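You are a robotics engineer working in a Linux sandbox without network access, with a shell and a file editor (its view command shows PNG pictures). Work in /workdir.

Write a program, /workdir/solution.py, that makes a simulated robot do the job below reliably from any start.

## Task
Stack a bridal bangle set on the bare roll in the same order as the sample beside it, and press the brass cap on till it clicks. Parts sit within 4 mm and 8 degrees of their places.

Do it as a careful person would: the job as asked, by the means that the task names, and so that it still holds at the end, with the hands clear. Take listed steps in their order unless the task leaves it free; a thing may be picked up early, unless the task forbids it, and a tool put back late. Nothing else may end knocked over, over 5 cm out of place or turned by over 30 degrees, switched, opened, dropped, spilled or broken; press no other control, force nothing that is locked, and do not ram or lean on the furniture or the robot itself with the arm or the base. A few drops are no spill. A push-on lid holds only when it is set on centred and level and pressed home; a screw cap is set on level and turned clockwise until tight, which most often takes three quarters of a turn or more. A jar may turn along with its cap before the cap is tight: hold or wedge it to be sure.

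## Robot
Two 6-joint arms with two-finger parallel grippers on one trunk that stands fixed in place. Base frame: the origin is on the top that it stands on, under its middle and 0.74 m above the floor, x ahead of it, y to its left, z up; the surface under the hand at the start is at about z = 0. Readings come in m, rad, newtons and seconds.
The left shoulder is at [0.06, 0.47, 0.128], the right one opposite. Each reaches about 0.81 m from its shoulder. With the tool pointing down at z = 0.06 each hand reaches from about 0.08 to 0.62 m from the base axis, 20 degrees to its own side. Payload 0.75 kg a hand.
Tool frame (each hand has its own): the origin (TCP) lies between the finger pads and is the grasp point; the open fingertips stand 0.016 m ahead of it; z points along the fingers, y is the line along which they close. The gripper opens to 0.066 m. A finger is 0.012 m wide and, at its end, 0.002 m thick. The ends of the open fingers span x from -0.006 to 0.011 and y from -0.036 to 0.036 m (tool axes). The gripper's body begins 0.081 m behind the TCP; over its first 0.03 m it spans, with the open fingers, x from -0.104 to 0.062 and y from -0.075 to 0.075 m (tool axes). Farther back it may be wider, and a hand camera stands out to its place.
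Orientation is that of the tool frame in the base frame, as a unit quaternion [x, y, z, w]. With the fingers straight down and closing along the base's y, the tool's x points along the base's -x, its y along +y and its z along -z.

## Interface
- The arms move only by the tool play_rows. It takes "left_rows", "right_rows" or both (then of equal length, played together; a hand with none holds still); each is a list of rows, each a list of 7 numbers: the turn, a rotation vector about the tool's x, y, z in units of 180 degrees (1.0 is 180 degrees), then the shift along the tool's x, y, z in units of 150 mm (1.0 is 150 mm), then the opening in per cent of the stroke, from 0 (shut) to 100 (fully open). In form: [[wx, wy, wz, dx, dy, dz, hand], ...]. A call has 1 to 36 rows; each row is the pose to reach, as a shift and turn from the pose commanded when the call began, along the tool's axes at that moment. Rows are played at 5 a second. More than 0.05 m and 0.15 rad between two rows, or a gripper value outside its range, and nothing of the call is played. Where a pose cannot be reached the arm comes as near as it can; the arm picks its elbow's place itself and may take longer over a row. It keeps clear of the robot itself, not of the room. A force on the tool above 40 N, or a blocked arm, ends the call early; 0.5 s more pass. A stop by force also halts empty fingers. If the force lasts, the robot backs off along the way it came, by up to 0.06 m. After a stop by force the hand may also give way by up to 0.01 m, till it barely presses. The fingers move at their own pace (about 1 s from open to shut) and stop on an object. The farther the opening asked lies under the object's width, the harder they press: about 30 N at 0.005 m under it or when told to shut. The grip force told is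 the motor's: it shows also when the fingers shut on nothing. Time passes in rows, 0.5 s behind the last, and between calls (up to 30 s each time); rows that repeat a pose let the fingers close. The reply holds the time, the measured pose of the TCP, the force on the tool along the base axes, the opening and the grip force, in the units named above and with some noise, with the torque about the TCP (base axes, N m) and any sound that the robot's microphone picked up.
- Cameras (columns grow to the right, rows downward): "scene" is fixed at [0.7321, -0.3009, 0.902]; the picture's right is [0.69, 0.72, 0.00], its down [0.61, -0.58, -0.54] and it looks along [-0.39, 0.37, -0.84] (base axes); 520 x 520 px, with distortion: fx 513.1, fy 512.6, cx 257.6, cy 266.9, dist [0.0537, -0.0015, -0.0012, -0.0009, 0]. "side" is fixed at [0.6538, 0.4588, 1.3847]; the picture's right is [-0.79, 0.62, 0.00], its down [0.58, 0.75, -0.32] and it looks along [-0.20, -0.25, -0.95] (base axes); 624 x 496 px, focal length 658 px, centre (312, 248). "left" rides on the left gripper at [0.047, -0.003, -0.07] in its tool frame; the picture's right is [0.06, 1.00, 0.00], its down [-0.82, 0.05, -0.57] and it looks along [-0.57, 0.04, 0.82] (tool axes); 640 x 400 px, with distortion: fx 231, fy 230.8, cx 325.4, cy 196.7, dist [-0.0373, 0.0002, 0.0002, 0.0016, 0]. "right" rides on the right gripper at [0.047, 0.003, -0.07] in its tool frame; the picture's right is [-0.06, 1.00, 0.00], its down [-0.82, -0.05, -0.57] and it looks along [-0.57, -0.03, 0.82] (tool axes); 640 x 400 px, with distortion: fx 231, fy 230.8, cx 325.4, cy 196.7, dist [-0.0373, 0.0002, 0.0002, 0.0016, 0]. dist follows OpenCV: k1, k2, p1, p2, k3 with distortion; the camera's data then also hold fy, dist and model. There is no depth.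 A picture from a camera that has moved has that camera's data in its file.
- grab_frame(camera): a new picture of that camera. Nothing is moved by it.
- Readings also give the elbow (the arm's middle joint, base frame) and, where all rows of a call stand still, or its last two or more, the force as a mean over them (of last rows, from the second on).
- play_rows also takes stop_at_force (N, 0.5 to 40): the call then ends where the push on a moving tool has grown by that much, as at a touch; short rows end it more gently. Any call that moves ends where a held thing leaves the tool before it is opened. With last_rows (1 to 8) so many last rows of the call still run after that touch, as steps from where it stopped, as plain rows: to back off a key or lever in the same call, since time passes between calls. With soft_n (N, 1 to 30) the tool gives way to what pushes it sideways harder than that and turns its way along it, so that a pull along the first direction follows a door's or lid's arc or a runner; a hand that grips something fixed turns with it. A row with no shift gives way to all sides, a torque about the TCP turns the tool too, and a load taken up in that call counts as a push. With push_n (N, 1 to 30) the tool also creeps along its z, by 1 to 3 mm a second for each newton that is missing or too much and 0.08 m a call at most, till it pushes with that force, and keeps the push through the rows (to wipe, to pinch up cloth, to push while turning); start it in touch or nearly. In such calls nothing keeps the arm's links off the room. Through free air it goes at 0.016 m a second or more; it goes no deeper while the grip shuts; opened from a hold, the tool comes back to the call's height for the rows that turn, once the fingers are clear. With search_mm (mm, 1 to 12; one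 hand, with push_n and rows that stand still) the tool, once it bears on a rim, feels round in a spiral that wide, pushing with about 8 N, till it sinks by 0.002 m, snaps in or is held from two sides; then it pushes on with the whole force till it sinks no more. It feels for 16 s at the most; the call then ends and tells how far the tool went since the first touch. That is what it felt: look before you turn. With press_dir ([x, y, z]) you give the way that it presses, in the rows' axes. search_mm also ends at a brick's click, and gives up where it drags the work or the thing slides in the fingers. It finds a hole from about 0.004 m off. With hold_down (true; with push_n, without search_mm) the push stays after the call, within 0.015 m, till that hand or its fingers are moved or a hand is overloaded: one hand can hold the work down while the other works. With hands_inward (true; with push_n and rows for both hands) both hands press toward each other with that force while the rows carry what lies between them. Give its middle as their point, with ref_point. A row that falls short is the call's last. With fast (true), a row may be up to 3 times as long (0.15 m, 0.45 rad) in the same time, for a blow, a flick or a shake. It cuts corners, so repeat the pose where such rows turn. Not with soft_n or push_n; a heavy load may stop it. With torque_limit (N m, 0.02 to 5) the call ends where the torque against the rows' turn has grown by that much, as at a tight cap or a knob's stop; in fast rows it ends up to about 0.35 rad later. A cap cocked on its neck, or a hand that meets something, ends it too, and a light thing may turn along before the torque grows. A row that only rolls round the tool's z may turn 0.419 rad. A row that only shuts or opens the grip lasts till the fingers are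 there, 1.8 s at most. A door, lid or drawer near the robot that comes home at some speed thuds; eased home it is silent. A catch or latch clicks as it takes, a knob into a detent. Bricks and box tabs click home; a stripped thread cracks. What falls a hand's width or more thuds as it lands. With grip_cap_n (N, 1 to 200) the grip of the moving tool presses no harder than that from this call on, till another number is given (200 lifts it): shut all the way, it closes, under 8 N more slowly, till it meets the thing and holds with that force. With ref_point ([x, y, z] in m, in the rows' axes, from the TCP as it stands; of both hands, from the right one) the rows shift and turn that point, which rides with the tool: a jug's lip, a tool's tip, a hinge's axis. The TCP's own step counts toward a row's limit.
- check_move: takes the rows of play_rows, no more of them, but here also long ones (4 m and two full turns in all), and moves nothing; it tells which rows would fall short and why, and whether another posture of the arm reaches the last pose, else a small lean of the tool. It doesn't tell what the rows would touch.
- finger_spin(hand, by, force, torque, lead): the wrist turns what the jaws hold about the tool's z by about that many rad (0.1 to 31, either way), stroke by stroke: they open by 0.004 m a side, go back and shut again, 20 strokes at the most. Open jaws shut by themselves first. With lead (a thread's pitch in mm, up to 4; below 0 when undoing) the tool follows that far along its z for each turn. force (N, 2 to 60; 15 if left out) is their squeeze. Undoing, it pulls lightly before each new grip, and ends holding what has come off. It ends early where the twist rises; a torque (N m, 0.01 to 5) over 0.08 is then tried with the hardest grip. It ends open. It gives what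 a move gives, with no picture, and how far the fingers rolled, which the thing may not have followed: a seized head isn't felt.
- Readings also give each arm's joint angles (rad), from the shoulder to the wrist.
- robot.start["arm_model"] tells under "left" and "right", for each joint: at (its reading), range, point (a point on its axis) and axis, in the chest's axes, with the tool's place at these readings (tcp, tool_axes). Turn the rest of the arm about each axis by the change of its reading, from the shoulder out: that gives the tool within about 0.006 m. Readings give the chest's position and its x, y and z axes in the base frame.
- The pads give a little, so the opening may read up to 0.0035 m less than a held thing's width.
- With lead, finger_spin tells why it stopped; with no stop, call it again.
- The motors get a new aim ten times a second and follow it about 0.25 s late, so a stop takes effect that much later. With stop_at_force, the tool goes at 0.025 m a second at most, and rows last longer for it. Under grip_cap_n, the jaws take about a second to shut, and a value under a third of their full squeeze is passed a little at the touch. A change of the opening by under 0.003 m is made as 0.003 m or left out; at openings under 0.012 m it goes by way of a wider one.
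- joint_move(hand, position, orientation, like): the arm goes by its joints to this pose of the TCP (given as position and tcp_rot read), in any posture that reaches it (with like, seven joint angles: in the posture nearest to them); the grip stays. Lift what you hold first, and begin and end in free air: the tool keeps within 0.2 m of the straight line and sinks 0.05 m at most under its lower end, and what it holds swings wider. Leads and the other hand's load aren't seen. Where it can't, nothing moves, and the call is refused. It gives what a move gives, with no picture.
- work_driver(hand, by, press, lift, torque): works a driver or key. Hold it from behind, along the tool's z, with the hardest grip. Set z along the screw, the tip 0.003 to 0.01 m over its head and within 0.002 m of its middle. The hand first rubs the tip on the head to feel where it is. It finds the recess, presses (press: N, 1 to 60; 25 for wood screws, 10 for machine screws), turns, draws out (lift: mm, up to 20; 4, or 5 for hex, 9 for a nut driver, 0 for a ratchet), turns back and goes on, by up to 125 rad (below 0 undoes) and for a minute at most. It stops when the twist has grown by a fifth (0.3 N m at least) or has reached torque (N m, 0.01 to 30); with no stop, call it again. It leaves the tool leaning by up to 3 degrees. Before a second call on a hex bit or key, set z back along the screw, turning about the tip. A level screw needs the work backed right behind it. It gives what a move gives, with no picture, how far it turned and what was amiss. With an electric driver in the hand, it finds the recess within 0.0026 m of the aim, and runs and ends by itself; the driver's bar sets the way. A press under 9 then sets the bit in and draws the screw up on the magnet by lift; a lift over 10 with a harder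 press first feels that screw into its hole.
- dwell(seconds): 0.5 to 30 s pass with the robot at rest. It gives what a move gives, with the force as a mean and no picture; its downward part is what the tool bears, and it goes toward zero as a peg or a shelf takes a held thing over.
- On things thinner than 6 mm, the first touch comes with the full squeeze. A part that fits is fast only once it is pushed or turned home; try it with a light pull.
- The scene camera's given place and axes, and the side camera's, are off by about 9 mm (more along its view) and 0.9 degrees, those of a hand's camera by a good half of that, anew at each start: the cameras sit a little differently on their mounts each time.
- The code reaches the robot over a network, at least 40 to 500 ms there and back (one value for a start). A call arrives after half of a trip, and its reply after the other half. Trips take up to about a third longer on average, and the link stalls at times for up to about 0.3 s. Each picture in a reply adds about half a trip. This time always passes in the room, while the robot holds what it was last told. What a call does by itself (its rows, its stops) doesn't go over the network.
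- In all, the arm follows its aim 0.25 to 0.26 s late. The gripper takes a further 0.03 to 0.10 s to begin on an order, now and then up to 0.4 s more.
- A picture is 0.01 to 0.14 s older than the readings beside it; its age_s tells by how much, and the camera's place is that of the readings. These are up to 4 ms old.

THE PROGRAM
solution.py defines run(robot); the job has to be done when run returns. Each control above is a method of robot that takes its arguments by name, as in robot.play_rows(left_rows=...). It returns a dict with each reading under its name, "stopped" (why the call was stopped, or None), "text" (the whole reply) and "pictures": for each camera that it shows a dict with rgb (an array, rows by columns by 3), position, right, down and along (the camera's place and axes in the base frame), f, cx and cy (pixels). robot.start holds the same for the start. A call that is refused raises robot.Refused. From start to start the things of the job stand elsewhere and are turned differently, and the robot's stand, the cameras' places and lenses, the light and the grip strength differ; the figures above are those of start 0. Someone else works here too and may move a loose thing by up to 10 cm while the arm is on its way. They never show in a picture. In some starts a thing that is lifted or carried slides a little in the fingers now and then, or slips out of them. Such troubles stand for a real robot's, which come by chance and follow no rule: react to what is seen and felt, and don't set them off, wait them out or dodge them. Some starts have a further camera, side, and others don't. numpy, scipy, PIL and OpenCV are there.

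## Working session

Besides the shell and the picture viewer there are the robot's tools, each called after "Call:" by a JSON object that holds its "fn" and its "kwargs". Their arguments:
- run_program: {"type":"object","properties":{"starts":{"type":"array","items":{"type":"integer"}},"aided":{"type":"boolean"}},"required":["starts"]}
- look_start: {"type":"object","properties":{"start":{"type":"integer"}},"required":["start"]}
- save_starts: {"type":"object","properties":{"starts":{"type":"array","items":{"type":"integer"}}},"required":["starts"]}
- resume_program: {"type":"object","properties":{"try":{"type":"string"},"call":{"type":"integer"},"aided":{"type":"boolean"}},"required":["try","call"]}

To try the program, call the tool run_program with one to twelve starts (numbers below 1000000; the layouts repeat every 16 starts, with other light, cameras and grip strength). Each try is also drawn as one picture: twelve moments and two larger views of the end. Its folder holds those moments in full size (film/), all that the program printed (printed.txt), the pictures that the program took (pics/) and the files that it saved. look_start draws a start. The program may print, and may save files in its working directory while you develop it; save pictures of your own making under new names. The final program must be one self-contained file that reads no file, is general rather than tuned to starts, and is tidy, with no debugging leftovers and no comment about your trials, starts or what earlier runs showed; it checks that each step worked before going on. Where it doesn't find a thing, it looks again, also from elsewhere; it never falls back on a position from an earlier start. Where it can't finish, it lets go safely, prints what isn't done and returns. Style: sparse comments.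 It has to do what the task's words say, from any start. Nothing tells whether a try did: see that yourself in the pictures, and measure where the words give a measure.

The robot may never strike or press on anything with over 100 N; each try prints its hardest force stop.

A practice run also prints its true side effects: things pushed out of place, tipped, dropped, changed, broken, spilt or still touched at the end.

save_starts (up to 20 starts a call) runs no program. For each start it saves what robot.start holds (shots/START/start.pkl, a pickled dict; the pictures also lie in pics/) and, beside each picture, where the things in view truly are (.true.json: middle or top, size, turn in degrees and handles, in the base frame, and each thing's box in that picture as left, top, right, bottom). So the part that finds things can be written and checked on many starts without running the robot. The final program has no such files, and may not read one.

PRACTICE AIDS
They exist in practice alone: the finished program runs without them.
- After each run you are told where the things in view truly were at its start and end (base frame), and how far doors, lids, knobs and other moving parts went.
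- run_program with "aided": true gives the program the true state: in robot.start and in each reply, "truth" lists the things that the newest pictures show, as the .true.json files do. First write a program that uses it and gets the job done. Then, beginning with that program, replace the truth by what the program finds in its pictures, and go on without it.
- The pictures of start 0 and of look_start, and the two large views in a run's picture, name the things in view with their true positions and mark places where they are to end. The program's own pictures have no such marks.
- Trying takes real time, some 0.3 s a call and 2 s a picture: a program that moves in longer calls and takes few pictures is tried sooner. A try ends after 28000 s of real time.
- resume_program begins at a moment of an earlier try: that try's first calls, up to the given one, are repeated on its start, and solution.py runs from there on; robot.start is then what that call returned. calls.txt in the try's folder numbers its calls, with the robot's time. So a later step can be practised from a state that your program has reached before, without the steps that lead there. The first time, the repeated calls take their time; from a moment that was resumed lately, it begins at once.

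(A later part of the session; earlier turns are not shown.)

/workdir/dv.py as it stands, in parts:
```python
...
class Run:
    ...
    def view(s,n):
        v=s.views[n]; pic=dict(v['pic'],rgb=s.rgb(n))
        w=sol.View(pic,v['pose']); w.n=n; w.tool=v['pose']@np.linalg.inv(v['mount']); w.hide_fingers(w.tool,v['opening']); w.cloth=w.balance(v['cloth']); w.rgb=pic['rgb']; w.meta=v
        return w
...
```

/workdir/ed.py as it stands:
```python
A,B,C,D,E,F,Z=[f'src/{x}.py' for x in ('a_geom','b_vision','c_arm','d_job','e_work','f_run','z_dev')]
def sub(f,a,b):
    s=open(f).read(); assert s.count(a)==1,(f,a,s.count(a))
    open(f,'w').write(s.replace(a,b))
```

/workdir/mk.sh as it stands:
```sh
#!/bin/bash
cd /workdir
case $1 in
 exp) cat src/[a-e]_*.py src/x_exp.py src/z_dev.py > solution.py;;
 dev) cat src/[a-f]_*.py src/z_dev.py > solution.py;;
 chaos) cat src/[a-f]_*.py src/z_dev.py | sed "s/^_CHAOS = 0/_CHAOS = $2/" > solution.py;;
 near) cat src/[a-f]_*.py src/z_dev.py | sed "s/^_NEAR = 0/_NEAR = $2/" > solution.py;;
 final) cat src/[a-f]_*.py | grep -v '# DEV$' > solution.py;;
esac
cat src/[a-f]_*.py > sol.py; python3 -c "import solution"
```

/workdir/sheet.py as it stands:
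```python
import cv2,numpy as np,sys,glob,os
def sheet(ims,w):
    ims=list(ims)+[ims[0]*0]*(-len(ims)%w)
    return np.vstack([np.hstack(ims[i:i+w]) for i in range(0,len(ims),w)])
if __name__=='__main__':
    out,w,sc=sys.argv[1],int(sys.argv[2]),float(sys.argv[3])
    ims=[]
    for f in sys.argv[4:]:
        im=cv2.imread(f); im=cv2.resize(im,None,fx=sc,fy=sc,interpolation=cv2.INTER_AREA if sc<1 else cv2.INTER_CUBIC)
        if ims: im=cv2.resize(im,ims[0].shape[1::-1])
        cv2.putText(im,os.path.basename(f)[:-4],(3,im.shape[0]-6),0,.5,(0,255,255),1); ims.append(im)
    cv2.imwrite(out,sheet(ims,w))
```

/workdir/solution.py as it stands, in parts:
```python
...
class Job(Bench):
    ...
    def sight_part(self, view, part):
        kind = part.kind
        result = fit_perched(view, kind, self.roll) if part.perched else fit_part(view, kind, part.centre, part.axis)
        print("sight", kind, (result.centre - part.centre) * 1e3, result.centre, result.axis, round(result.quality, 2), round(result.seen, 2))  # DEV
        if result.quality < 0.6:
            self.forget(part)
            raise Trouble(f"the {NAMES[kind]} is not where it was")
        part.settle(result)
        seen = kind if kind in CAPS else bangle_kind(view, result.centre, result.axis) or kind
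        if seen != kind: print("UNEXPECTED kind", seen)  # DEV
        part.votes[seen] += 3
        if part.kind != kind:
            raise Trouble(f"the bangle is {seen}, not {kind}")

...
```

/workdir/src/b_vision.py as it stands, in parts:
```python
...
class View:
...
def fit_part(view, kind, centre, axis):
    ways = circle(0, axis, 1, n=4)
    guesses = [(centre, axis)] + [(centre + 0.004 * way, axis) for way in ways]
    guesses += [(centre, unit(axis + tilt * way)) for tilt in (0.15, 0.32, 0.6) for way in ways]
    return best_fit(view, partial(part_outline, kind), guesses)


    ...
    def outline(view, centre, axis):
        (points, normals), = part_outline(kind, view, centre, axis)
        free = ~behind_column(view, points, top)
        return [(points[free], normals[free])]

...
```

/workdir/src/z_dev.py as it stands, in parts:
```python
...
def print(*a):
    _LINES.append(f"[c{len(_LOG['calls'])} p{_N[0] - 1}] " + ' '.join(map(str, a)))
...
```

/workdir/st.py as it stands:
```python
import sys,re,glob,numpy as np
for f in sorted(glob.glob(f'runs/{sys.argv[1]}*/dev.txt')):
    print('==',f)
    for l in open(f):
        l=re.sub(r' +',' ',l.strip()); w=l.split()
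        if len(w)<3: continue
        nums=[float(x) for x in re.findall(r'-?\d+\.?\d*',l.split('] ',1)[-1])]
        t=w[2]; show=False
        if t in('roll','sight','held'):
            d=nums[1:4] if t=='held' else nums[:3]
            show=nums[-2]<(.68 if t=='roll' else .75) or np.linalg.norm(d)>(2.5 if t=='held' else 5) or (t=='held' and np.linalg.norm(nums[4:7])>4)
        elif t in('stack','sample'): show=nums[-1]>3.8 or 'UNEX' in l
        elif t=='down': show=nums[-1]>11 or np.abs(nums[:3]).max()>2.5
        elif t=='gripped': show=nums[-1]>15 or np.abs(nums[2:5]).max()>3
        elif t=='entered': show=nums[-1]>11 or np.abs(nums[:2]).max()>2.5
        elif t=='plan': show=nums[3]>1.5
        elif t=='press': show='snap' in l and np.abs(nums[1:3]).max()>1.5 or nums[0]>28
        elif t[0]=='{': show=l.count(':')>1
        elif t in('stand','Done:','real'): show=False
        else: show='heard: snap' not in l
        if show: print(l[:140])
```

```bash
cd /workdir && cat > t23.py <<'E'
from dv import *
from functools import partial
cases={'016_start41':[52,102,107,150,193,236,241],'016_start45':[44],'016_start47':[54]}
for rn,ns in cases.items():
    r=Run(rn)
    for n in ns:
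        v=r.view(n)
        for f in r.log['fits']:
            if f['n']==n and f['tag']=='sight_part':
                kind=f['what'][1][0]
                res=sol.fit_part(v,kind,f['c0'],f['a0'])
                out=[(round(res.quality,2),round(np.degrees(np.arccos(res.axis[2]))))]
                for i in range(2):
                    res=sol.fit_part(v,kind,res.centre,res.axis)
                    out.append((round(res.quality,2),round(np.degrees(np.arccos(res.axis[2])))))
                t=[t for t in v.meta['truth'] if 'cap' in t['name']]
                print(rn,n,kind,out,res.centre,[(x['name'],x['centre'],x['tilt']) for x in t])
E
python3 t23.py
```

```text
016_start41 52 cap [(np.float64(0.58), 52), (np.float64(0.63), 52), (np.float64(0.62), 52)] [0.1862 0.0125 0.0246] [('brass roll cap', [0.189, 0.014, 0.021], 125)]
016_start41 102 cap [(np.float64(0.47), 40), (np.float64(0.62), 50), (np.float64(0.64), 49)] [0.1865 0.012  0.025 ] [('brass roll cap', [0.189, 0.014, 0.021], 125)]
016_start41 107 cap [(np.float64(0.56), 49), (np.float64(0.99), 55), (np.float64(0.99), 55)] [0.1836 0.0106 0.0244] [('brass roll cap', [0.189, 0.014, 0.021], 125)]
016_start41 150 cap [(np.float64(0.58), 46), (np.float64(0.62), 48), (np.float64(0.63), 48)] [0.1865 0.0124 0.0239] [('brass roll cap', [0.189, 0.014, 0.021], 125)]
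016_start41 193 cap [(np.float64(0.57), 49), (np.float64(0.99), 55), (np.float64(1.0), 55)] [0.1836 0.0105 0.0243] [('brass roll cap', [0.189, 0.014, 0.021], 125)]
016_start41 236 cap [(np.float64(0.57), 47), (np.float64(0.61), 46), (np.float64(0.6), 48)] [0.1865 0.0125 0.0245] [('brass roll cap', [0.189, 0.014, 0.021], 125)]
016_start41 241 cap [(np.float64(0.57), 49), (np.float64(1.0), 55), (np.float64(1.0), 55)] [0.1833 0.0106 0.0248] [('brass roll cap', [0.189, 0.014, 0.021], 125)]
016_start45 44 cap [(np.float64(0.56), 26), (np.float64(0.96), 33), (np.float64(0.96), 33)] [0.4023 0.0497 0.0267] [('brass roll cap', [0.41, 0.047, 0.022], 147)]
016_start47 54 cap [(np.float64(0.57), 24), (np.float64(0.99), 30), (np.float64(1.0), 30)] [ 0.2974 -0.0526  0.0267] [('brass roll cap', [0.298, -0.051, 0.022], 149)]
```

```bash
cd /workdir && python3 - <<'E'
from ed import *
sub(E,'''        print("sight", kind,''','''        if result.quality < 0.8 and not part.perched:
            result = max(result, fit_part(view, kind, result.centre, result.axis), key=lambda r: r.quality)
        print("sight", kind,''')
E
./mk.sh dev; grep -n "^_NEAR\|^_CHAOS" solution.py
```

```text
1472:_CHAOS = 0
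1536:_NEAR = 0
```

Call:
{"fn": "run_program", "kwargs": {"starts": [200,201,202,203,204,205,206,207,208,209,210,211]}}

```text
start 200: the program ran to its end; ended at 553 s after 201 calls; force stops 0; side effects: none; picture: runs/017_start200/film.png
truly, at the start (base frame, m): bare bangle roll middle [0.315, 0.063, 0.078], turned 87.0 degrees; beaded gold bangle middle [0.253, -0.065, 0.015], turned 87.0 degrees; red bangle middle [0.533, 0.364, 0.012], turned -93.0 degrees; carved white bangle middle [0.46, -0.337, 0.014], turned -166.0 degrees; red bangle middle [0.363, 0.19, 0.013], turned 87.0 degrees; green bangle middle [0.351, -0.069, 0.013], turned 87.0 degrees; studded black bangle middle [0.514, 0.112, 0.014], turned -31.0 degrees; studded black bangle middle [0.261, -0.148, 0.014], turned 69.0 degrees; green bangle middle [0.386, 0.286, 0.013], turned 100.0 degrees; red bangle middle [0.347, -0.167, 0.013], turned 87.0 degrees; carved white bangle middle [0.372, 0.386, 0.014], turned 87.0 degrees; red bangle middle [0.445, -0.172, 0.013], turned 87.0 degrees; beaded gold bangle middle [0.498, 0.282, 0.015], turned 164.0 degrees; brass roll cap middle [0.421, 0.099, 0.021], turned -114.0 degrees; sample bangle set middle [0.248, 0.226, 0.085], turned 87.0 degrees; purple work board middle [0.345, 0.061, 0.005], turned 87.0 degrees
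truly, at the end (base frame, m): bare bangle roll middle [0.315, 0.063, 0.078], turned 87.0 degrees; beaded gold bangle middle [0.315, 0.063, 0.029], turned 97.0 degrees; red bangle middle [0.315, 0.062, 0.039], turned -161.0 degrees; carved white bangle middle [0.46, -0.337, 0.014], turned -166.0 degrees; red bangle middle [0.314, 0.063, 0.057], turned 61.0 degrees; green bangle middle [0.351, -0.069, 0.013], turned 87.0 degrees; studded black bangle middle [0.315, 0.064, 0.074], turned -61.0 degrees; studded black bangle middle [0.246, -0.052, 0.014], turned 69.0 degrees; green bangle middle [0.314, 0.063, 0.065], turned 71.0 degrees; red bangle middle [0.347, -0.167, 0.013], turned 87.0 degrees; carved white bangle middle [0.315, 0.063, 0.048], turned 53.0 degrees; red bangle middle [0.445, -0.172, 0.013], turned 87.0 degrees; beaded gold bangle middle [0.498, 0.282, 0.015], turned 164.0 degrees; brass roll cap middle [0.421, 0.099, 0.021], turned -114.0 degrees; purple work board middle [0.345, 0.061, 0.005], turned 87.0 degrees; sample bangle set middle [0.248, 0.226, 0.085], turned 87.0 degrees
 line 1438, in work
    self.add_next(attempts[level] > 1)
    ~~~~~~~~~~~~~^^^^^^^^^^^^^^^^^^^^^
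  File "solution.py", line 1417, in add_next
    part = (retry and self.find_perched(kind)) or self.find(kind)
                      ~~~~~~~~~~~~~~~~~^^^^^^
  File "solution.py", line 1253, in find_perched
    result = fit_perched(hold.arm.look(), kind, self.roll)
  File "solution.py", line 394, in fit_perched
    result = fit(view, outline, *max(guesses, key=lambda guess: coloured(*guess)))
  File "solution.py", line 1512, in fit
    _LOG['fits'].append(dict(n=view.n, tag=tag, what=(outline.func.__name__, outline.args), c0=centre, a0=axis, k=k, r=tuple(r), pose=view.pose, px=np.vstack([view.project(c[0]) for c in outline(view, r.centre, r.axis)]).astype(np.float32)))
                                                      ^^^^^^^^^^^^
AttributeError: 'function' object has no attribute 'func'

[c188 p68] Trying again: the black bangle is not where it was.
[c201 p73] real 469 cpu 48

start 201: the program ran to its end; ended at 183 s after 73 calls; force stops 0; side effects: none; picture: runs/017_start201/film.png
truly, at the start (base frame, m): bare bangle roll middle [0.32, 0.073, 0.078], turned 90.0 degrees; beaded gold bangle middle [0.252, -0.074, 0.015], turned -173.0 degrees; red bangle middle [0.47, 0.449, 0.013], turned 163.0 degrees; carved white bangle middle [0.509, -0.277, 0.014], turned -86.0 degrees; red bangle middle [0.363, 0.203, 0.013], turned 90.0 degrees; green bangle middle [0.361, -0.057, 0.013], turned 90.0 degrees; studded black bangle middle [0.514, 0.155, 0.014], turned 169.0 degrees; studded black bangle middle [0.242, -0.219, 0.014], turned -77.0 degrees; green bangle middle [0.353, 0.323, 0.013], turned -77.0 degrees; red bangle middle [0.387, -0.172, 0.013], turned -163.0 degrees; carved white bangle middle [0.369, 0.417, 0.014],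 turned 155.0 degrees; red bangle middle [0.503, -0.168, 0.013], turned 133.0 degrees; beaded gold bangle middle [0.482, 0.3, 0.015], turned 126.0 degrees; brass roll cap middle [0.42, 0.119, 0.021], turned 64.0 degrees; sample bangle set middle [0.246, 0.234, 0.085], turned 90.0 degrees; purple work board middle [0.35, 0.073, 0.005], turned 90.0 degrees
truly, at the end (base frame, m): bare bangle roll middle [0.32, 0.073, 0.078], turned 90.0 degrees; beaded gold bangle middle [0.302, -0.137, 0.015], turned -173.0 degrees; red bangle middle [0.47, 0.449, 0.013], turned 163.0 degrees; carved white bangle middle [0.509, -0.277, 0.014], turned -86.0 degrees; red bangle middle [0.363, 0.203, 0.013], turned 90.0 degrees; green bangle middle [0.361, -0.057, 0.013], turned 90.0 degrees; studded black bangle middle [0.514, 0.155, 0.014], turned 169.0 degrees; studded black bangle middle [0.242, -0.219, 0.014], turned -77.0 degrees; green bangle middle [0.353, 0.323, 0.013], turned -77.0 degrees; red bangle middle [0.387, -0.172, 0.013], turned -163.0 degrees; carved white bangle middle [0.369, 0.417, 0.014], turned 155.0 degrees; red bangle middle [0.503, -0.168, 0.013], turned 133.0 degrees; beaded gold bangle middle [0.482, 0.3, 0.015], turned 126.0 degrees; brass roll cap middle [0.42, 0.119, 0.021], turned 64.0 degrees; purple work board middle [0.35, 0.073, 0.005], turned 90.0 degrees; sample bangle set middle [0.246, 0.234, 0.085], turned 90.0 degrees
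 line 1438, in work
    self.add_next(attempts[level] > 1)
    ~~~~~~~~~~~~~^^^^^^^^^^^^^^^^^^^^^
  File "solution.py", line 1417, in add_next
    part = (retry and self.find_perched(kind)) or self.find(kind)
                      ~~~~~~~~~~~~~~~~~^^^^^^
  File "solution.py", line 1253, in find_perched
    result = fit_perched(hold.arm.look(), kind, self.roll)
  File "solution.py", line 394, in fit_perched
    result = fit(view, outline, *max(guesses, key=lambda guess: coloured(*guess)))
  File "solution.py", line 1512, in fit
    _LOG['fits'].append(dict(n=view.n, tag=tag, what=(outline.func.__name__, outline.args), c0=centre, a0=axis, k=k, r=tuple(r), pose=view.pose, px=np.vstack([view.project(c[0]) for c in outline(view, r.centre, r.axis)]).astype(np.float32)))
                                                      ^^^^^^^^^^^^
AttributeError: 'function' object has no attribute 'func'

[c60 p26] Trying again: the gold bangle is not where it was.
[c73 p31] real 184 cpu 25

start 202: the program ran to its end; ended at 819 s after 338 calls; force stops 0; side effects: none; picture: runs/017_start202/film.png
truly, at the start (base frame, m): bare bangle roll middle [0.319, 0.147, 0.078], turned 89.0 degrees; beaded gold bangle middle [0.236, 0.017, 0.015], turned 175.0 degrees; red bangle middle [0.508, 0.539, 0.013], turned 33.0 degrees; carved white bangle middle [0.477, -0.218, 0.014], turned 38.0 degrees; red bangle middle [0.364, 0.276, 0.013], turned 89.0 degrees; green bangle middle [0.355, 0.003, 0.013], turned 167.0 degrees; studded black bangle middle [0.491, 0.288, 0.014], turned 86.0 degrees; studded black bangle middle [0.248, -0.085, 0.014], turned 142.0 degrees; green bangle middle [0.366, 0.374, 0.013], turned 89.0 degrees; red bangle middle [0.393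, -0.087, 0.013], turned -6.0 degrees; carved white bangle middle [0.342, 0.517, 0.014], turned 141.0 degrees; red bangle middle [0.523, -0.088, 0.011], turned -137.0 degrees; beaded gold bangle middle [0.468, 0.395, 0.015], turned 109.0 degrees; brass roll cap middle [0.487, 0.186, 0.021], turned -72.0 degrees; sample bangle set middle [0.247, 0.309, 0.085], turned 89.0 degrees; blue bangle middle [0.353, -0.18, 0.013], turned 89.0 degrees
truly, at the end (base frame, m): bare bangle roll middle [0.319, 0.147, 0.078], turned 89.0 degrees; beaded gold bangle middle [0.319, 0.147, 0.029], turned -168.0 degrees; red bangle middle [0.319, 0.147, 0.039], turned -25.0 degrees; carved white bangle middle [0.318, 0.146, 0.109], turned 174.0 degrees; red bangle middle [0.318, 0.147, 0.057], turned 71.0 degrees; green bangle middle [0.32, 0.147, 0.065], turned 179.0 degrees; studded black bangle middle [0.318, 0.146, 0.083], turned 61.0 degrees; studded black bangle middle [0.318, 0.146, 0.073], turned 164.0 degrees; green bangle middle [0.318, 0.147, 0.092], turned 47.0 degrees; red bangle middle [0.317, 0.147, 0.1], turned 5.0 degrees; carved white bangle middle [0.32, 0.147, 0.048], turned 93.0 degrees; red bangle middle [0.318, 0.147, 0.118], turned -98.0 degrees; beaded gold bangle middle [0.319, 0.148, 0.128], turned 60.0 degrees; brass roll cap middle [0.319, 0.147, 0.15], turned -90.0 degrees; boxed cuff middle [0.235, -0.545, 0.034], turned 180.0 degrees; sample bangle set middle [0.247, 0.309, 0.085], turned 89.0 degrees
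[c337 p116] Done: the bangles match the sample, and the cap clicked home.
[c338 p116] real 918 cpu 62

start 203: the program ran to its end; ended at 700 s after 331 calls; force stops 0; side effects: none; picture: runs/017_start203/film.png
truly, at the start (base frame, m): bare bangle roll middle [0.323, 0.066, 0.078], turned 91.0 degrees; beaded gold bangle middle [0.262, -0.034, 0.015], turned -14.0 degrees; red bangle middle [0.389, 0.489, 0.013], turned -101.0 degrees; carved white bangle middle [0.508, -0.318, 0.014], turned -141.0 degrees; red bangle middle [0.363, 0.196, 0.013], turned 91.0 degrees; green bangle middle [0.366, -0.064, 0.013], turned 91.0 degrees; studded black bangle middle [0.472, 0.24, 0.014], turned -180.0 degrees; studded black bangle middle [0.27, -0.163, 0.014], turned 91.0 degrees; green bangle middle [0.362, 0.294, 0.013], turned 91.0 degrees; red bangle middle [0.368, -0.162, 0.013], turned 91.0 degrees; carved white bangle middle [0.361, 0.392, 0.014], turned 91.0 degrees; red bangle middle [0.475, -0.16, 0.013], turned 82.0 degrees; beaded gold bangle middle [0.515, 0.33, 0.015], turned -19.0 degrees; brass roll cap middle [0.429, 0.066, 0.021], turned -158.0 degrees; sample bangle set middle [0.246, 0.225, 0.085], turned 91.0 degrees; purple work board middle [0.353, 0.066, 0.005], turned 91.0 degrees
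truly, at the end (base frame, m): bare bangle roll middle [0.323, 0.066, 0.078], turned 91.0 degrees; beaded gold bangle middle [0.323, 0.065, 0.128], turned 21.0 degrees; red bangle middle [0.322, 0.066, 0.039], turned 62.0 degrees; carved white bangle middle [0.323, 0.066, 0.109], turned -96.0 degrees; red bangle middle [0.323, 0.066, 0.1], turned 64.0 degrees; green bangle middle [0.322, 0.065, 0.065], turned 101.0 degrees; studded black bangle middle [0.322, 0.067, 0.073], turned 152.0 degrees; studded black bangle middle [0.323, 0.065, 0.083], turned 144.0 degrees; green bangle middle [0.322, 0.067, 0.092], turned 29.0 degrees; red bangle middle [0.323, 0.065, 0.118], turned 75.0 degrees; carved white bangle middle [0.322, 0.066, 0.048], turned 60.0 degrees; red bangle middle [0.322, 0.065, 0.057], turned 110.0 degrees; beaded gold bangle middle [0.322, 0.066, 0.029], turned -57.0 degrees; brass roll cap middle [0.323, 0.066, 0.15], turned -85.0 degrees; boxed cuff middle [0.235, -0.645, 0.034], turned 180.0 degrees; blue bangle middle [0.369, -0.26, 0.013], turned 91.0 degrees
[c330 p116] Done: the bangles match the sample, and the cap clicked home.
[c331 p116] real 825 cpu 64

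start 204: the program ran to its end; ended at 691 s after 287 calls; force stops 0; side effects: none; picture: runs/017_start204/film.png
truly, at the start (base frame, m): bare bangle roll middle [0.338, 0.101, 0.078], turned -156.0 degrees; beaded gold bangle middle [0.271, -0.02, 0.015], turned 165.0 degrees; red bangle middle [0.441, 0.402, 0.013], turned -163.0 degrees; carved white bangle middle [0.437, -0.289, 0.014], turned 88.0 degrees; red bangle middle [0.357, 0.223, 0.013], turned 89.0 degrees; green bangle middle [0.353, -0.037, 0.013], turned 89.0 degrees; studded black bangle middle [0.518, 0.222, 0.014], turned -60.0 degrees; studded black bangle middle [0.218, -0.188, 0.014], turned -115.0 degrees; green bangle middle [0.359, 0.321, 0.013], turned 89.0 degrees; red bangle middle [0.351, -0.135, 0.013], turned 89.0 degrees; carved white bangle middle [0.361, 0.419, 0.014], turned 89.0 degrees; red bangle middle [0.477, -0.15, 0.013], turned -14.0 degrees; beaded gold bangle middle [0.457, 0.319, 0.015], turned 89.0 degrees; brass roll cap middle [0.476, 0.086, 0.021], turned -67.0 degrees; sample bangle set middle [0.241, 0.255, 0.085], turned 89.0 degrees; blue bangle middle [0.349, -0.233, 0.013], turned 89.0 degrees
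truly, at the end (base frame, m): bare bangle roll middle [0.338, 0.101, 0.078], turned -156.0 degrees; beaded gold bangle middle [0.339, 0.101, 0.029], turned 167.0 degrees; red bangle middle [0.338, 0.102, 0.039], turned 177.0 degrees; carved white bangle middle [0.278, -0.06, 0.014], turned 25.0 degrees; red bangle middle [0.337, 0.101, 0.057], turned 64.0 degrees; green bangle middle [0.338, 0.102, 0.065], turned 96.0 degrees; studded black bangle middle [0.337, 0.101, 0.074], turned -106.0 degrees; studded black bangle middle [0.337, 0.101, 0.084], turned -68.0 degrees; green bangle middle [0.337, 0.101, 0.093], turned 39.0 degrees; red bangle middle [0.338, 0.101, 0.101], turned 101.0 degrees; carved white bangle middle [0.339, 0.1, 0.048], turned 46.0 degrees; red bangle middle [0.477, -0.15, 0.013], turned -14.0 degrees; beaded gold bangle middle [0.457, 0.319, 0.015], turned 89.0 degrees; brass roll cap middle [0.476, 0.086, 0.021], turned -67.0 degrees; purple work board middle [0.343, 0.093, 0.005], turned 89.0 degrees; sample bangle set middle [0.241, 0.255, 0.085], turned 89.0 degrees
 line 1438, in work
    self.add_next(attempts[level] > 1)
    ~~~~~~~~~~~~~^^^^^^^^^^^^^^^^^^^^^
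  File "solution.py", line 1417, in add_next
    part = (retry and self.find_perched(kind)) or self.find(kind)
                      ~~~~~~~~~~~~~~~~~^^^^^^
  File "solution.py", line 1253, in find_perched
    result = fit_perched(hold.arm.look(), kind, self.roll)
  File "solution.py", line 394, in fit_perched
    result = fit(view, outline, *max(guesses, key=lambda guess: coloured(*guess)))
  File "solution.py", line 1512, in fit
    _LOG['fits'].append(dict(n=view.n, tag=tag, what=(outline.func.__name__, outline.args), c0=centre, a0=axis, k=k, r=tuple(r), pose=view.pose, px=np.vstack([view.project(c[0]) for c in outline(view, r.centre, r.axis)]).astype(np.float32)))
                                                      ^^^^^^^^^^^^
AttributeError: 'function' object has no attribute 'func'

[c271 p97] Trying again: the white bangle caught on the roll's head.
[c287 p102] real 656 cpu 57

start 205: the program ran to its end; ended at 792 s after 331 calls; force stops 0; side effects: none; picture: runs/017_start205/film.png
truly, at the start (base frame, m): bare bangle roll middle [0.312, 0.097, 0.078], turned 67.0 degrees; beaded gold bangle middle [0.257, -0.011, 0.015], turned 87.0 degrees; red bangle middle [0.501, 0.482, 0.013], turned 48.0 degrees; carved white bangle middle [0.515, -0.205, 0.011], turned -169.0 degrees; red bangle middle [0.361, 0.236, 0.013], turned 174.0 degrees; green bangle middle [0.358, -0.03, 0.013], turned 175.0 degrees; studded black bangle middle [0.453, 0.194, 0.014], turned -45.0 degrees; studded black bangle middle [0.275, -0.091, 0.014], turned -178.0 degrees; green bangle middle [0.372, 0.342, 0.013], turned 87.0 degrees; red bangle middle [0.35, -0.114, 0.013], turned 87.0 degrees; carved white bangle middle [0.352, 0.475, 0.014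], turned 118.0 degrees; red bangle middle [0.515, -0.103, 0.012], turned -84.0 degrees; beaded gold bangle middle [0.527, 0.344, 0.015], turned -103.0 degrees; brass roll cap middle [0.522, 0.091, 0.02], turned -84.0 degrees; sample bangle set middle [0.252, 0.28, 0.085], turned 87.0 degrees; blue bangle middle [0.345, -0.211, 0.013], turned 87.0 degrees
truly, at the end (base frame, m): bare bangle roll middle [0.312, 0.096, 0.078], turned 66.0 degrees; beaded gold bangle middle [0.313, 0.096, 0.128], turned 31.0 degrees; red bangle middle [0.311, 0.097, 0.039], turned -9.0 degrees; carved white bangle middle [0.311, 0.095, 0.109], turned -122.0 degrees; red bangle middle [0.311, 0.097, 0.057], turned 154.0 degrees; green bangle middle [0.311, 0.097, 0.065], turned 167.0 degrees; studded black bangle middle [0.312, 0.096, 0.073], turned -66.0 degrees; studded black bangle middle [0.311, 0.097, 0.083], turned -177.0 degrees; green bangle middle [0.311, 0.096, 0.092], turned 30.0 degrees; red bangle middle [0.311, 0.097, 0.1], turned 97.0 degrees; carved white bangle middle [0.312, 0.095, 0.048], turned 61.0 degrees; red bangle middle [0.311, 0.095, 0.118], turned -36.0 degrees; beaded gold bangle middle [0.313, 0.097, 0.029], turned -144.0 degrees; brass roll cap middle [0.312, 0.096, 0.15], turned -112.0 degrees; sample bangle set middle [0.252, 0.28, 0.085], turned 87.0 degrees; boxed cuff middle [0.235, -0.645, 0.034], turned 180.0 degrees
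[c330 p115] Done: the bangles match the sample, and the cap clicked home.
[c331 p115] real 838 cpu 64

start 206: the program ran to its end; ended at 706 s after 329 calls; force stops 0; side effects: none; picture: runs/017_start206/film.png
truly, at the start (base frame, m): bare bangle roll middle [0.317, 0.083, 0.078], turned 90.0 degrees; beaded gold bangle middle [0.26, -0.073, 0.015], turned 50.0 degrees; red bangle middle [0.462, 0.438, 0.013], turned 120.0 degrees; carved white bangle middle [0.496, -0.254, 0.014], turned -63.0 degrees; red bangle middle [0.359, 0.213, 0.013], turned 90.0 degrees; green bangle middle [0.362, -0.022, 0.013], turned 173.0 degrees; studded black bangle middle [0.455, 0.17, 0.014], turned 85.0 degrees; studded black bangle middle [0.241, -0.186, 0.014], turned 15.0 degrees; green bangle middle [0.359, 0.311, 0.013], turned 90.0 degrees; red bangle middle [0.39, -0.15, 0.013], turned -169.0 degrees; carved white bangle middle [0.359, 0.409, 0.014], turned 90.0 degrees; red bangle middle [0.501, -0.16, 0.013], turned 93.0 degrees; beaded gold bangle middle [0.498, 0.325, 0.015], turned -49.0 degrees; brass roll cap middle [0.503, 0.068, 0.021], turned 118.0 degrees; sample bangle set middle [0.242, 0.243, 0.085], turned 90.0 degrees; blue bangle middle [0.36, -0.243, 0.013], turned 90.0 degrees
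truly, at the end (base frame, m): bare bangle roll middle [0.318, 0.083, 0.078], turned 90.0 degrees; beaded gold bangle middle [0.317, 0.083, 0.029], turned 65.0 degrees; red bangle middle [0.318, 0.084, 0.039], turned 72.0 degrees; carved white bangle middle [0.318, 0.083, 0.109], turned -28.0 degrees; red bangle middle [0.317, 0.083, 0.057], turned 63.0 degrees; green bangle middle [0.319, 0.084, 0.092], turned 179.0 degrees; studded black bangle middle [0.317, 0.084, 0.074], turned 65.0 degrees; studded black bangle middle [0.319, 0.083, 0.084], turned -71.0 degrees; green bangle middle [0.318, 0.083, 0.065], turned 38.0 degrees; red bangle middle [0.318, 0.083, 0.118], turned 173.0 degrees; carved white bangle middle [0.318, 0.082, 0.048], turned 47.0 degrees; red bangle middle [0.319, 0.084, 0.1], turned 96.0 degrees; beaded gold bangle middle [0.317, 0.082, 0.128], turned -91.0 degrees; brass roll cap middle [0.318, 0.083, 0.15], turned 103.0 degrees; boxed cuff middle [0.235, -0.545, 0.034], turned 180.0 degrees; boxed cuff middle [0.235, -0.64, 0.034], turned 180.0 degrees
[c328 p116] Done: the bangles match the sample, and the cap clicked home.
[c329 p116] real 784 cpu 64

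start 207: the program ran to its end; ended at 708 s after 334 calls; force stops 0; side effects: none; picture: runs/017_start207/film.png
truly, at the start (base frame, m): bare bangle roll middle [0.31, 0.024, 0.078], turned 88.0 degrees; beaded gold bangle middle [0.226, -0.1, 0.015], turned 0.0 degrees; red bangle middle [0.501, 0.427, 0.012], turned 0.0 degrees; carved white bangle middle [0.478, -0.325, 0.014], turned 64.0 degrees; red bangle middle [0.356, 0.166, 0.013], turned -167.0 degrees; green bangle middle [0.328, -0.084, 0.013], turned 125.0 degrees; studded black bangle middle [0.498, 0.128, 0.014], turned 114.0 degrees; studded black bangle middle [0.236, -0.223, 0.014], turned 132.0 degrees; green bangle middle [0.358, 0.251, 0.013], turned 88.0 degrees; red bangle middle [0.346, -0.205, 0.013], turned 88.0 degrees; carved white bangle middle [0.351, 0.429, 0.014], turned 135.0 degrees; red bangle middle [0.479, -0.23, 0.013], turned 74.0 degrees; beaded gold bangle middle [0.453, 0.222, 0.015], turned 5.0 degrees; brass roll cap middle [0.464, 0.039, 0.021], turned -107.0 degrees; sample bangle set middle [0.24, 0.186, 0.085], turned 88.0 degrees; blue bangle middle [0.344, -0.303, 0.013], turned 88.0 degrees
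truly, at the end (base frame, m): bare bangle roll middle [0.31, 0.024, 0.078], turned 89.0 degrees; beaded gold bangle middle [0.311, 0.024, 0.029], turned -4.0 degrees; red bangle middle [0.31, 0.023, 0.057], turned -112.0 degrees; carved white bangle middle [0.311, 0.025, 0.048], turned 111.0 degrees; red bangle middle [0.309, 0.024, 0.118], turned -82.0 degrees; green bangle middle [0.311, 0.024, 0.065], turned 145.0 degrees; studded black bangle middle [0.31, 0.024, 0.073], turned 103.0 degrees; studded black bangle middle [0.311, 0.023, 0.083], turned 174.0 degrees; green bangle middle [0.31, 0.025, 0.092], turned 133.0 degrees; red bangle middle [0.311, 0.024, 0.1], turned 110.0 degrees; carved white bangle middle [0.311, 0.023, 0.109], turned 83.0 degrees; red bangle middle [0.312, 0.025, 0.039], turned 109.0 degrees; beaded gold bangle middle [0.31, 0.024, 0.128], turned -22.0 degrees; brass roll cap middle [0.31, 0.024, 0.15], turned -122.0 degrees; blue bangle middle [0.344, -0.303, 0.013], turned 88.0 degrees; boxed cuff middle [0.235, -0.695, 0.034], turned 180.0 degrees
[c333 p116] Done: the bangles match the sample, and the cap clicked home.
[c334 p116] real 811 cpu 63

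start 208: the program ran to its end; ended at 309 s after 137 calls; force stops 0; side effects: none; picture: runs/017_start208/film.png
truly, at the start (base frame, m): bare bangle roll middle [0.335, 0.148, 0.078], turned 90.0 degrees; beaded gold bangle middle [0.279, 0.018, 0.015], turned 90.0 degrees; red bangle middle [0.532, 0.494, 0.013], turned 98.0 degrees; carved white bangle middle [0.497, -0.181, 0.014], turned 125.0 degrees; red bangle middle [0.377, 0.278, 0.013], turned 90.0 degrees; green bangle middle [0.354, 0.003, 0.013], turned 175.0 degrees; studded black bangle middle [0.496, 0.273, 0.014], turned 3.0 degrees; studded black bangle middle [0.279, -0.08, 0.014], turned 90.0 degrees; green bangle middle [0.377, 0.376, 0.013], turned 90.0 degrees; red bangle middle [0.377, -0.08, 0.013], turned 90.0 degrees; carved white bangle middle [0.377, 0.493, 0.014], turned -61.0 degrees; red bangle middle [0.459, -0.069, 0.013], turned -164.0 degrees; beaded gold bangle middle [0.515, 0.385, 0.015], turned -13.0 degrees; brass roll cap middle [0.45, 0.185, 0.021], turned -95.0 degrees; sample bangle set middle [0.26, 0.308, 0.085], turned 90.0 degrees; blue bangle middle [0.377, -0.178, 0.013], turned 90.0 degrees
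truly, at the end (base frame, m): bare bangle roll middle [0.335, 0.148, 0.078], turned 90.0 degrees; beaded gold bangle middle [0.279, 0.018, 0.015], turned 90.0 degrees; red bangle middle [0.336, 0.148, 0.039], turned 46.0 degrees; carved white bangle middle [0.497, -0.181, 0.014], turned 125.0 degrees; red bangle middle [0.42, 0.32, 0.013], turned 89.0 degrees; green bangle middle [0.354, 0.003, 0.013], turned 175.0 degrees; studded black bangle middle [0.496, 0.273, 0.014], turned 3.0 degrees; studded black bangle middle [0.279, -0.08, 0.014], turned 90.0 degrees; green bangle middle [0.377, 0.376, 0.013], turned 90.0 degrees; red bangle middle [0.377, -0.08, 0.013], turned 90.0 degrees; carved white bangle middle [0.335, 0.148, 0.048], turned -116.0 degrees; red bangle middle [0.459, -0.069, 0.013], turned -164.0 degrees; beaded gold bangle middle [0.335, 0.147, 0.029], turned -50.0 degrees; brass roll cap middle [0.45, 0.185, 0.021], turned -95.0 degrees; purple work board middle [0.365, 0.148, 0.005], turned 90.0 degrees; sample bangle set middle [0.26, 0.308, 0.085], turned 90.0 degrees
 line 1438, in work
    self.add_next(attempts[level] > 1)
    ~~~~~~~~~~~~~^^^^^^^^^^^^^^^^^^^^^
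  File "solution.py", line 1417, in add_next
    part = (retry and self.find_perched(kind)) or self.find(kind)
                      ~~~~~~~~~~~~~~~~~^^^^^^
  File "solution.py", line 1253, in find_perched
    result = fit_perched(hold.arm.look(), kind, self.roll)
  File "solution.py", line 394, in fit_perched
    result = fit(view, outline, *max(guesses, key=lambda guess: coloured(*guess)))
  File "solution.py", line 1512, in fit
    _LOG['fits'].append(dict(n=view.n, tag=tag, what=(outline.func.__name__, outline.args), c0=centre, a0=axis, k=k, r=tuple(r), pose=view.pose, px=np.vstack([view.project(c[0]) for c in outline(view, r.centre, r.axis)]).astype(np.float32)))
                                                      ^^^^^^^^^^^^
AttributeError: 'function' object has no attribute 'func'

[c124 p47] Trying again: the red bangle is not where it was.
[c137 p52] real 301 cpu 38

start 209: the program ran to its end; ended at 785 s after 369 calls; force stops 0; side effects: none; picture: runs/017_start209/film.png
truly, at the start (base frame, m): bare bangle roll middle [0.316, 0.024, 0.078], turned 168.0 degrees; beaded gold bangle middle [0.259, -0.088, 0.015], turned 88.0 degrees; red bangle middle [0.535, 0.368, 0.012], turned -2.0 degrees; carved white bangle middle [0.491, -0.291, 0.014], turned -47.0 degrees; red bangle middle [0.365, 0.169, 0.013], turned 88.0 degrees; green bangle middle [0.357, -0.091, 0.013], turned 88.0 degrees; studded black bangle middle [0.466, 0.128, 0.014], turned -87.0 degrees; studded black bangle middle [0.256, -0.186, 0.014], turned 88.0 degrees; green bangle middle [0.368, 0.267, 0.013], turned 88.0 degrees; red bangle middle [0.364, -0.192, 0.013], turned 167.0 degrees; carved white bangle middle [0.407, 0.461, 0.013], turned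 -42.0 degrees; red bangle middle [0.452, -0.192, 0.013], turned 88.0 degrees; beaded gold bangle middle [0.531, 0.287, 0.014], turned 165.0 degrees; brass roll cap middle [0.479, 0.04, 0.021], turned -7.0 degrees; sample bangle set middle [0.249, 0.202, 0.085], turned 88.0 degrees; pink bangle middle [0.455, -0.094, 0.013], turned 88.0 degrees
truly, at the end (base frame, m): bare bangle roll middle [0.316, 0.024, 0.078], turned 168.0 degrees; beaded gold bangle middle [0.316, 0.024, 0.029], turned 111.0 degrees; red bangle middle [0.315, 0.024, 0.1], turned -73.0 degrees; carved white bangle middle [0.315, 0.025, 0.048], turned -8.0 degrees; red bangle middle [0.317, 0.025, 0.118], turned 61.0 degrees; green bangle middle [0.316, 0.024, 0.065], turned 99.0 degrees; studded black bangle middle [0.316, 0.024, 0.074], turned -108.0 degrees; studded black bangle middle [0.315, 0.023, 0.084], turned 95.0 degrees; green bangle middle [0.316, 0.024, 0.092], turned 27.0 degrees; red bangle middle [0.316, 0.024, 0.057], turned -171.0 degrees; carved white bangle middle [0.316, 0.024, 0.109], turned 176.0 degrees; red bangle middle [0.316, 0.024, 0.039], turned 109.0 degrees; beaded gold bangle middle [0.316, 0.025, 0.128], turned 114.0 degrees; brass roll cap middle [0.316, 0.024, 0.15], turned -21.0 degrees; boxed cuff middle [0.235, -0.645, 0.034], turned 180.0 degrees; blue bangle middle [0.351, -0.287, 0.013], turned 88.0 degrees
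[c368 p133] Done: the bangles match the sample, and the cap clicked home.
[c369 p133] real 856 cpu 71

start 210: the program ran to its end; ended at 729 s after 332 calls; force stops 0; side effects: none; picture: runs/017_start210/film.png
truly, at the start (base frame, m): bare bangle roll middle [0.32, -0.023, 0.078], turned 89.0 degrees; beaded gold bangle middle [0.27, -0.114, 0.015], turned -88.0 degrees; red bangle middle [0.53, 0.309, 0.013], turned -102.0 degrees; carved white bangle middle [0.511, -0.378, 0.014], turned -131.0 degrees; red bangle middle [0.365, 0.106, 0.013], turned 89.0 degrees; green bangle middle [0.359, -0.154, 0.013], turned 89.0 degrees; studded black bangle middle [0.532, 0.067, 0.012], turned -114.0 degrees; studded black bangle middle [0.277, -0.332, 0.014], turned -82.0 degrees; green bangle middle [0.361, 0.229, 0.013], turned 70.0 degrees; red bangle middle [0.357, -0.252, 0.013], turned 89.0 degrees; carved white bangle middle [0.368, 0.335, 0.014], turned 36.0 degrees; red bangle middle [0.513, -0.257, 0.013], turned -42.0 degrees; beaded gold bangle middle [0.509, 0.223, 0.015], turned -95.0 degrees; brass roll cap middle [0.442, -0.058, 0.021], turned 168.0 degrees; sample bangle set middle [0.249, 0.139, 0.085], turned 89.0 degrees; purple work board middle [0.35, -0.024, 0.005], turned 89.0 degrees
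truly, at the end (base frame, m): bare bangle roll middle [0.32, -0.023, 0.078], turned 89.0 degrees; beaded gold bangle middle [0.319, -0.024, 0.128], turned -146.0 degrees; red bangle middle [0.32, -0.024, 0.039], turned -159.0 degrees; carved white bangle middle [0.321, -0.023, 0.048], turned -83.0 degrees; red bangle middle [0.32, -0.024, 0.118], turned 65.0 degrees; green bangle middle [0.321, -0.024, 0.065], turned 102.0 degrees; studded black bangle middle [0.319, -0.022, 0.073], turned -160.0 degrees; studded black bangle middle [0.321, -0.024, 0.083], turned -158.0 degrees; green bangle middle [0.32, -0.023, 0.092], turned 14.0 degrees; red bangle middle [0.32, -0.024, 0.1], turned 112.0 degrees; carved white bangle middle [0.319, -0.023, 0.109], turned -3.0 degrees; red bangle middle [0.32, -0.024, 0.057], turned -7.0 degrees; beaded gold bangle middle [0.319, -0.023, 0.029], turned -108.0 degrees; brass roll cap middle [0.32, -0.023, 0.15], turned -146.0 degrees; blue bangle middle [0.355, -0.35, 0.013], turned 89.0 degrees; boxed cuff middle [0.235, -0.695, 0.034], turned 180.0 degrees
[c331 p117] Done: the bangles match the sample, and the cap clicked home.
[c332 p117] real 865 cpu 59

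start 211: the program ran to its end; ended at 318 s after 138 calls; force stops 0; side effects: none; picture: runs/017_start211/film.png
truly, at the start (base frame, m): bare bangle roll middle [0.31, 0.118, 0.078], turned 90.0 degrees; beaded gold bangle middle [0.227, -0.024, 0.015], turned -65.0 degrees; red bangle middle [0.435, 0.425, 0.013], turned 143.0 degrees; carved white bangle middle [0.492, -0.29, 0.013], turned 36.0 degrees; red bangle middle [0.352, 0.248, 0.013], turned 90.0 degrees; green bangle middle [0.361, -0.008, 0.013], turned -95.0 degrees; studded black bangle middle [0.439, 0.229, 0.014], turned 87.0 degrees; studded black bangle middle [0.254, -0.11, 0.014], turned 90.0 degrees; green bangle middle [0.369, 0.328, 0.013], turned 80.0 degrees; red bangle middle [0.352, -0.11, 0.013], turned 90.0 degrees; carved white bangle middle [0.368, 0.529, 0.014], turned -20.0 degrees; red bangle middle [0.45, -0.11, 0.013], turned 90.0 degrees; beaded gold bangle middle [0.473, 0.335, 0.015], turned -169.0 degrees; brass roll cap middle [0.412, 0.103, 0.021], turned -90.0 degrees; sample bangle set middle [0.235, 0.278, 0.085], turned 90.0 degrees; purple work board middle [0.34, 0.118, 0.005], turned 90.0 degrees
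truly, at the end (base frame, m): bare bangle roll middle [0.31, 0.118, 0.078], turned 90.0 degrees; beaded gold bangle middle [0.227, -0.024, 0.015], turned -65.0 degrees; red bangle middle [0.31, 0.119, 0.039], turned 98.0 degrees; carved white bangle middle [0.492, -0.29, 0.013], turned 36.0 degrees; red bangle middle [0.387, 0.165, 0.013], turned 96.0 degrees; green bangle middle [0.361, -0.008, 0.013], turned -95.0 degrees; studded black bangle middle [0.439, 0.229, 0.014], turned 87.0 degrees; studded black bangle middle [0.254, -0.11, 0.014], turned 90.0 degrees; green bangle middle [0.369, 0.328, 0.013], turned 80.0 degrees; red bangle middle [0.352, -0.11, 0.013], turned 90.0 degrees; carved white bangle middle [0.311, 0.118, 0.048], turned -85.0 degrees; red bangle middle [0.45, -0.11, 0.013], turned 90.0 degrees; beaded gold bangle middle [0.309, 0.119, 0.029], turned 149.0 degrees; brass roll cap middle [0.412, 0.103, 0.021], turned -90.0 degrees; purple work board middle [0.34, 0.118, 0.005], turned 90.0 degrees; sample bangle set middle [0.235, 0.278, 0.085], turned 90.0 degrees
 line 1438, in work
    self.add_next(attempts[level] > 1)
    ~~~~~~~~~~~~~^^^^^^^^^^^^^^^^^^^^^
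  File "solution.py", line 1417, in add_next
    part = (retry and self.find_perched(kind)) or self.find(kind)
                      ~~~~~~~~~~~~~~~~~^^^^^^
  File "solution.py", line 1253, in find_perched
    result = fit_perched(hold.arm.look(), kind, self.roll)
  File "solution.py", line 394, in fit_perched
    result = fit(view, outline, *max(guesses, key=lambda guess: coloured(*guess)))
  File "solution.py", line 1512, in fit
    _LOG['fits'].append(dict(n=view.n, tag=tag, what=(outline.func.__name__, outline.args), c0=centre, a0=axis, k=k, r=tuple(r), pose=view.pose, px=np.vstack([view.project(c[0]) for c in outline(view, r.centre, r.axis)]).astype(np.float32)))
                                                      ^^^^^^^^^^^^
AttributeError: 'function' object has no attribute 'func'

[c125 p47] Trying again: the red bangle is not where it was.
[c138 p52] real 316 cpu 39
```

```bash
cd /workdir && python3 - <<'E'
from ed import *
s=open(Z).read()
s=s.replace("what=(outline.func.__name__, outline.args), c0=centre","what=(getattr(outline, 'func', outline).__name__, getattr(outline, 'args', ())), c0=centre")
open(Z,'w').write(s)
E
./mk.sh dev; python3 st.py 017 | grep -v "^File\|^self\|^part\|^result\|^_LOG\|Error"
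```

```text
== runs/017_start200/dev.txt
[c53 p23] {'cap': 6, 'white': 1} [0.4161 0.0982 0.0132]
[c68 p29] held gold 0.058 [-0.1969 0.0308 3.8185] [-0.061 2.3412 0.0165] 0.99 0.88
[c89 p36] held red 0.0578 [-0.3731 0.143 5.9576] [-0.135 -0.0678 0.0308] 0.91 0.9
[c157 p59] held green 0.058 [-0.1132 -0.0665 -0.1048] [-0.0354 0.3633 0.0119] 0.73 0.68
[c188 p68] sight black [0. 0. 0.] [ 0.2557 -0.1478 0.0137] [0. 0. 1.] 0.0 1.0
[c188 p68] Trying again: the black bangle is not where it was.
[c191 p69] new black [ 0.2416 -0.052 0.0137] 0.89 0.17
[c201 p73] Traceback (most recent call last):
== runs/017_start201/dev.txt
[c60 p26] new gold [ 0.2929 -0.1321 0.0149] 0.99 0.61
[c60 p26] sight gold [ 12.1801 -23.6745 -28.7261] [ 0.2633 -0.1025 -0.0132] [0.0707 0.1328 0.9886] 0.12 1.0
[c60 p26] Trying again: the gold bangle is not where it was.
[c73 p31] Traceback (most recent call last):
== runs/017_start202/dev.txt
[c90 p36] held red 0.0576 [ 0.2399 -0.0874 5.6171] [-0.9244 -0.5254 0.215 ] 0.97 0.9
[c257 p91] held white 0.0588 [-1.879 -0.0101 1.8081] [ 0.0801 -0.1372 -0.0703] 0.87 0.87
[c264 p94] roll [-0.1639 -0.1795 0.4047] [0.321 0.1364 0.1378] 0.67 0.38
[c267 p95] down [0.5854 1.4725 3.4694] -0.026 [2.7, 6.8, 4.8]
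== runs/017_start203/dev.txt
== runs/017_start204/dev.txt
[c55 p24] sample right [0.227 0.2573 0.1386] 0.88 gorewhregrblblgrrewhrego 3.99
[c255 p91] held white 0.0593 [-2.7451 0.0707 2.3807] [ 0.0713 -0.2125 -0.0447] 0.97 0.88
[c261 p94] held white 0.0593 [-0.3099 0.0133 -0.1032] [ 0.2847 -7.5608 -0.2287] 0.97 0.72
[c261 p94] AGAIN
[c264 p95] AGAIN
[c267 p96] AGAIN
[c270 p97] AGAIN
[c271 p97] Trying again: the white bangle caught on the roll's head.
[c279 p98] new white [ 0.2726 -0.0565 0.0147] 1.0 0.13
[c287 p102] Traceback (most recent call last):
== runs/017_start205/dev.txt
== runs/017_start206/dev.txt
[c53 p23] {'gold': 1, 'white': 1} [0.5014 0.3297 0.0152]
[c172 p63] held black 0.0589 [ 2.2751 -0.067 -0.674 ] [-0.2371 -4.9038 0.058 ] 0.91 0.87
[c279 p102] down [-0.3454 1.2432 3.3644] -0.017 [4.4, 8.0, 5.6]
== runs/017_start207/dev.txt
[c128 p50] held red 0.0576 [0.8859 0.0579 4.8316] [ 0.1744 -2.564 -0.0276] 0.91 0.91
[c216 p81] held green 0.0593 [-0.1503 0.0045 0.0826] [-0.1353 0.3635 0.0308] 0.68 0.65
== runs/017_start208/dev.txt
[c124 p47] new red [0.4126 0.3229 0.0127] 0.93 0.73
[c124 p47] sight red [ 5.4987 0.3563 -10.9412] [0.3771 0.2802 0.0023] [-0.5129 0.1466 0.8458] 0.09 1.0
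[c124 p47] Trying again: the red bangle is not where it was.
[c137 p52] Traceback (most recent call last):
== runs/017_start209/dev.txt
[c53 p23] {'cap': 2, 'gold': 3} [0.528 0.2876 0.0147]
[c165 p63] held black 0.0586 [ 1.4412 0.0195 -0.5936] [-0.2509 -5.9258 0.0614] 0.92 0.84
== runs/017_start210/dev.txt
[c53 p23] {'white': 1, 'green': 5} [ 0.3542 -0.1554 0.0136]
[c73 p31] held gold 0.0588 [ 0.2808 -0.0192 -0.3164] [-0.6833 5.9387 0.1577] 0.94 0.6
[c73 p31] AGAIN
[c218 p81] down [0.9039 0.0016 1.1616] -0.043 [3.5, -5.0, 12.2]
== runs/017_start211/dev.txt
[c53 p23] {'gold': 4, 'white': 1} [0.4723 0.3362 0.0152]
[c68 p28] held gold 0.058 [0.0733 0.1277 0.8663] [-0.6303 0.7356 0.1542] 0.73 0.82
[c125 p47] sight red [0. 0. 0.] [0.3513 0.2489 0.0132] [0. 0. 1.] 0.0 1.0
[c125 p47] Trying again: the red bangle is not where it was.
[c130 p49] new red [0.3867 0.1663 0.0138] 1.0 0.16
[c138 p52] Traceback (most recent call last):
```

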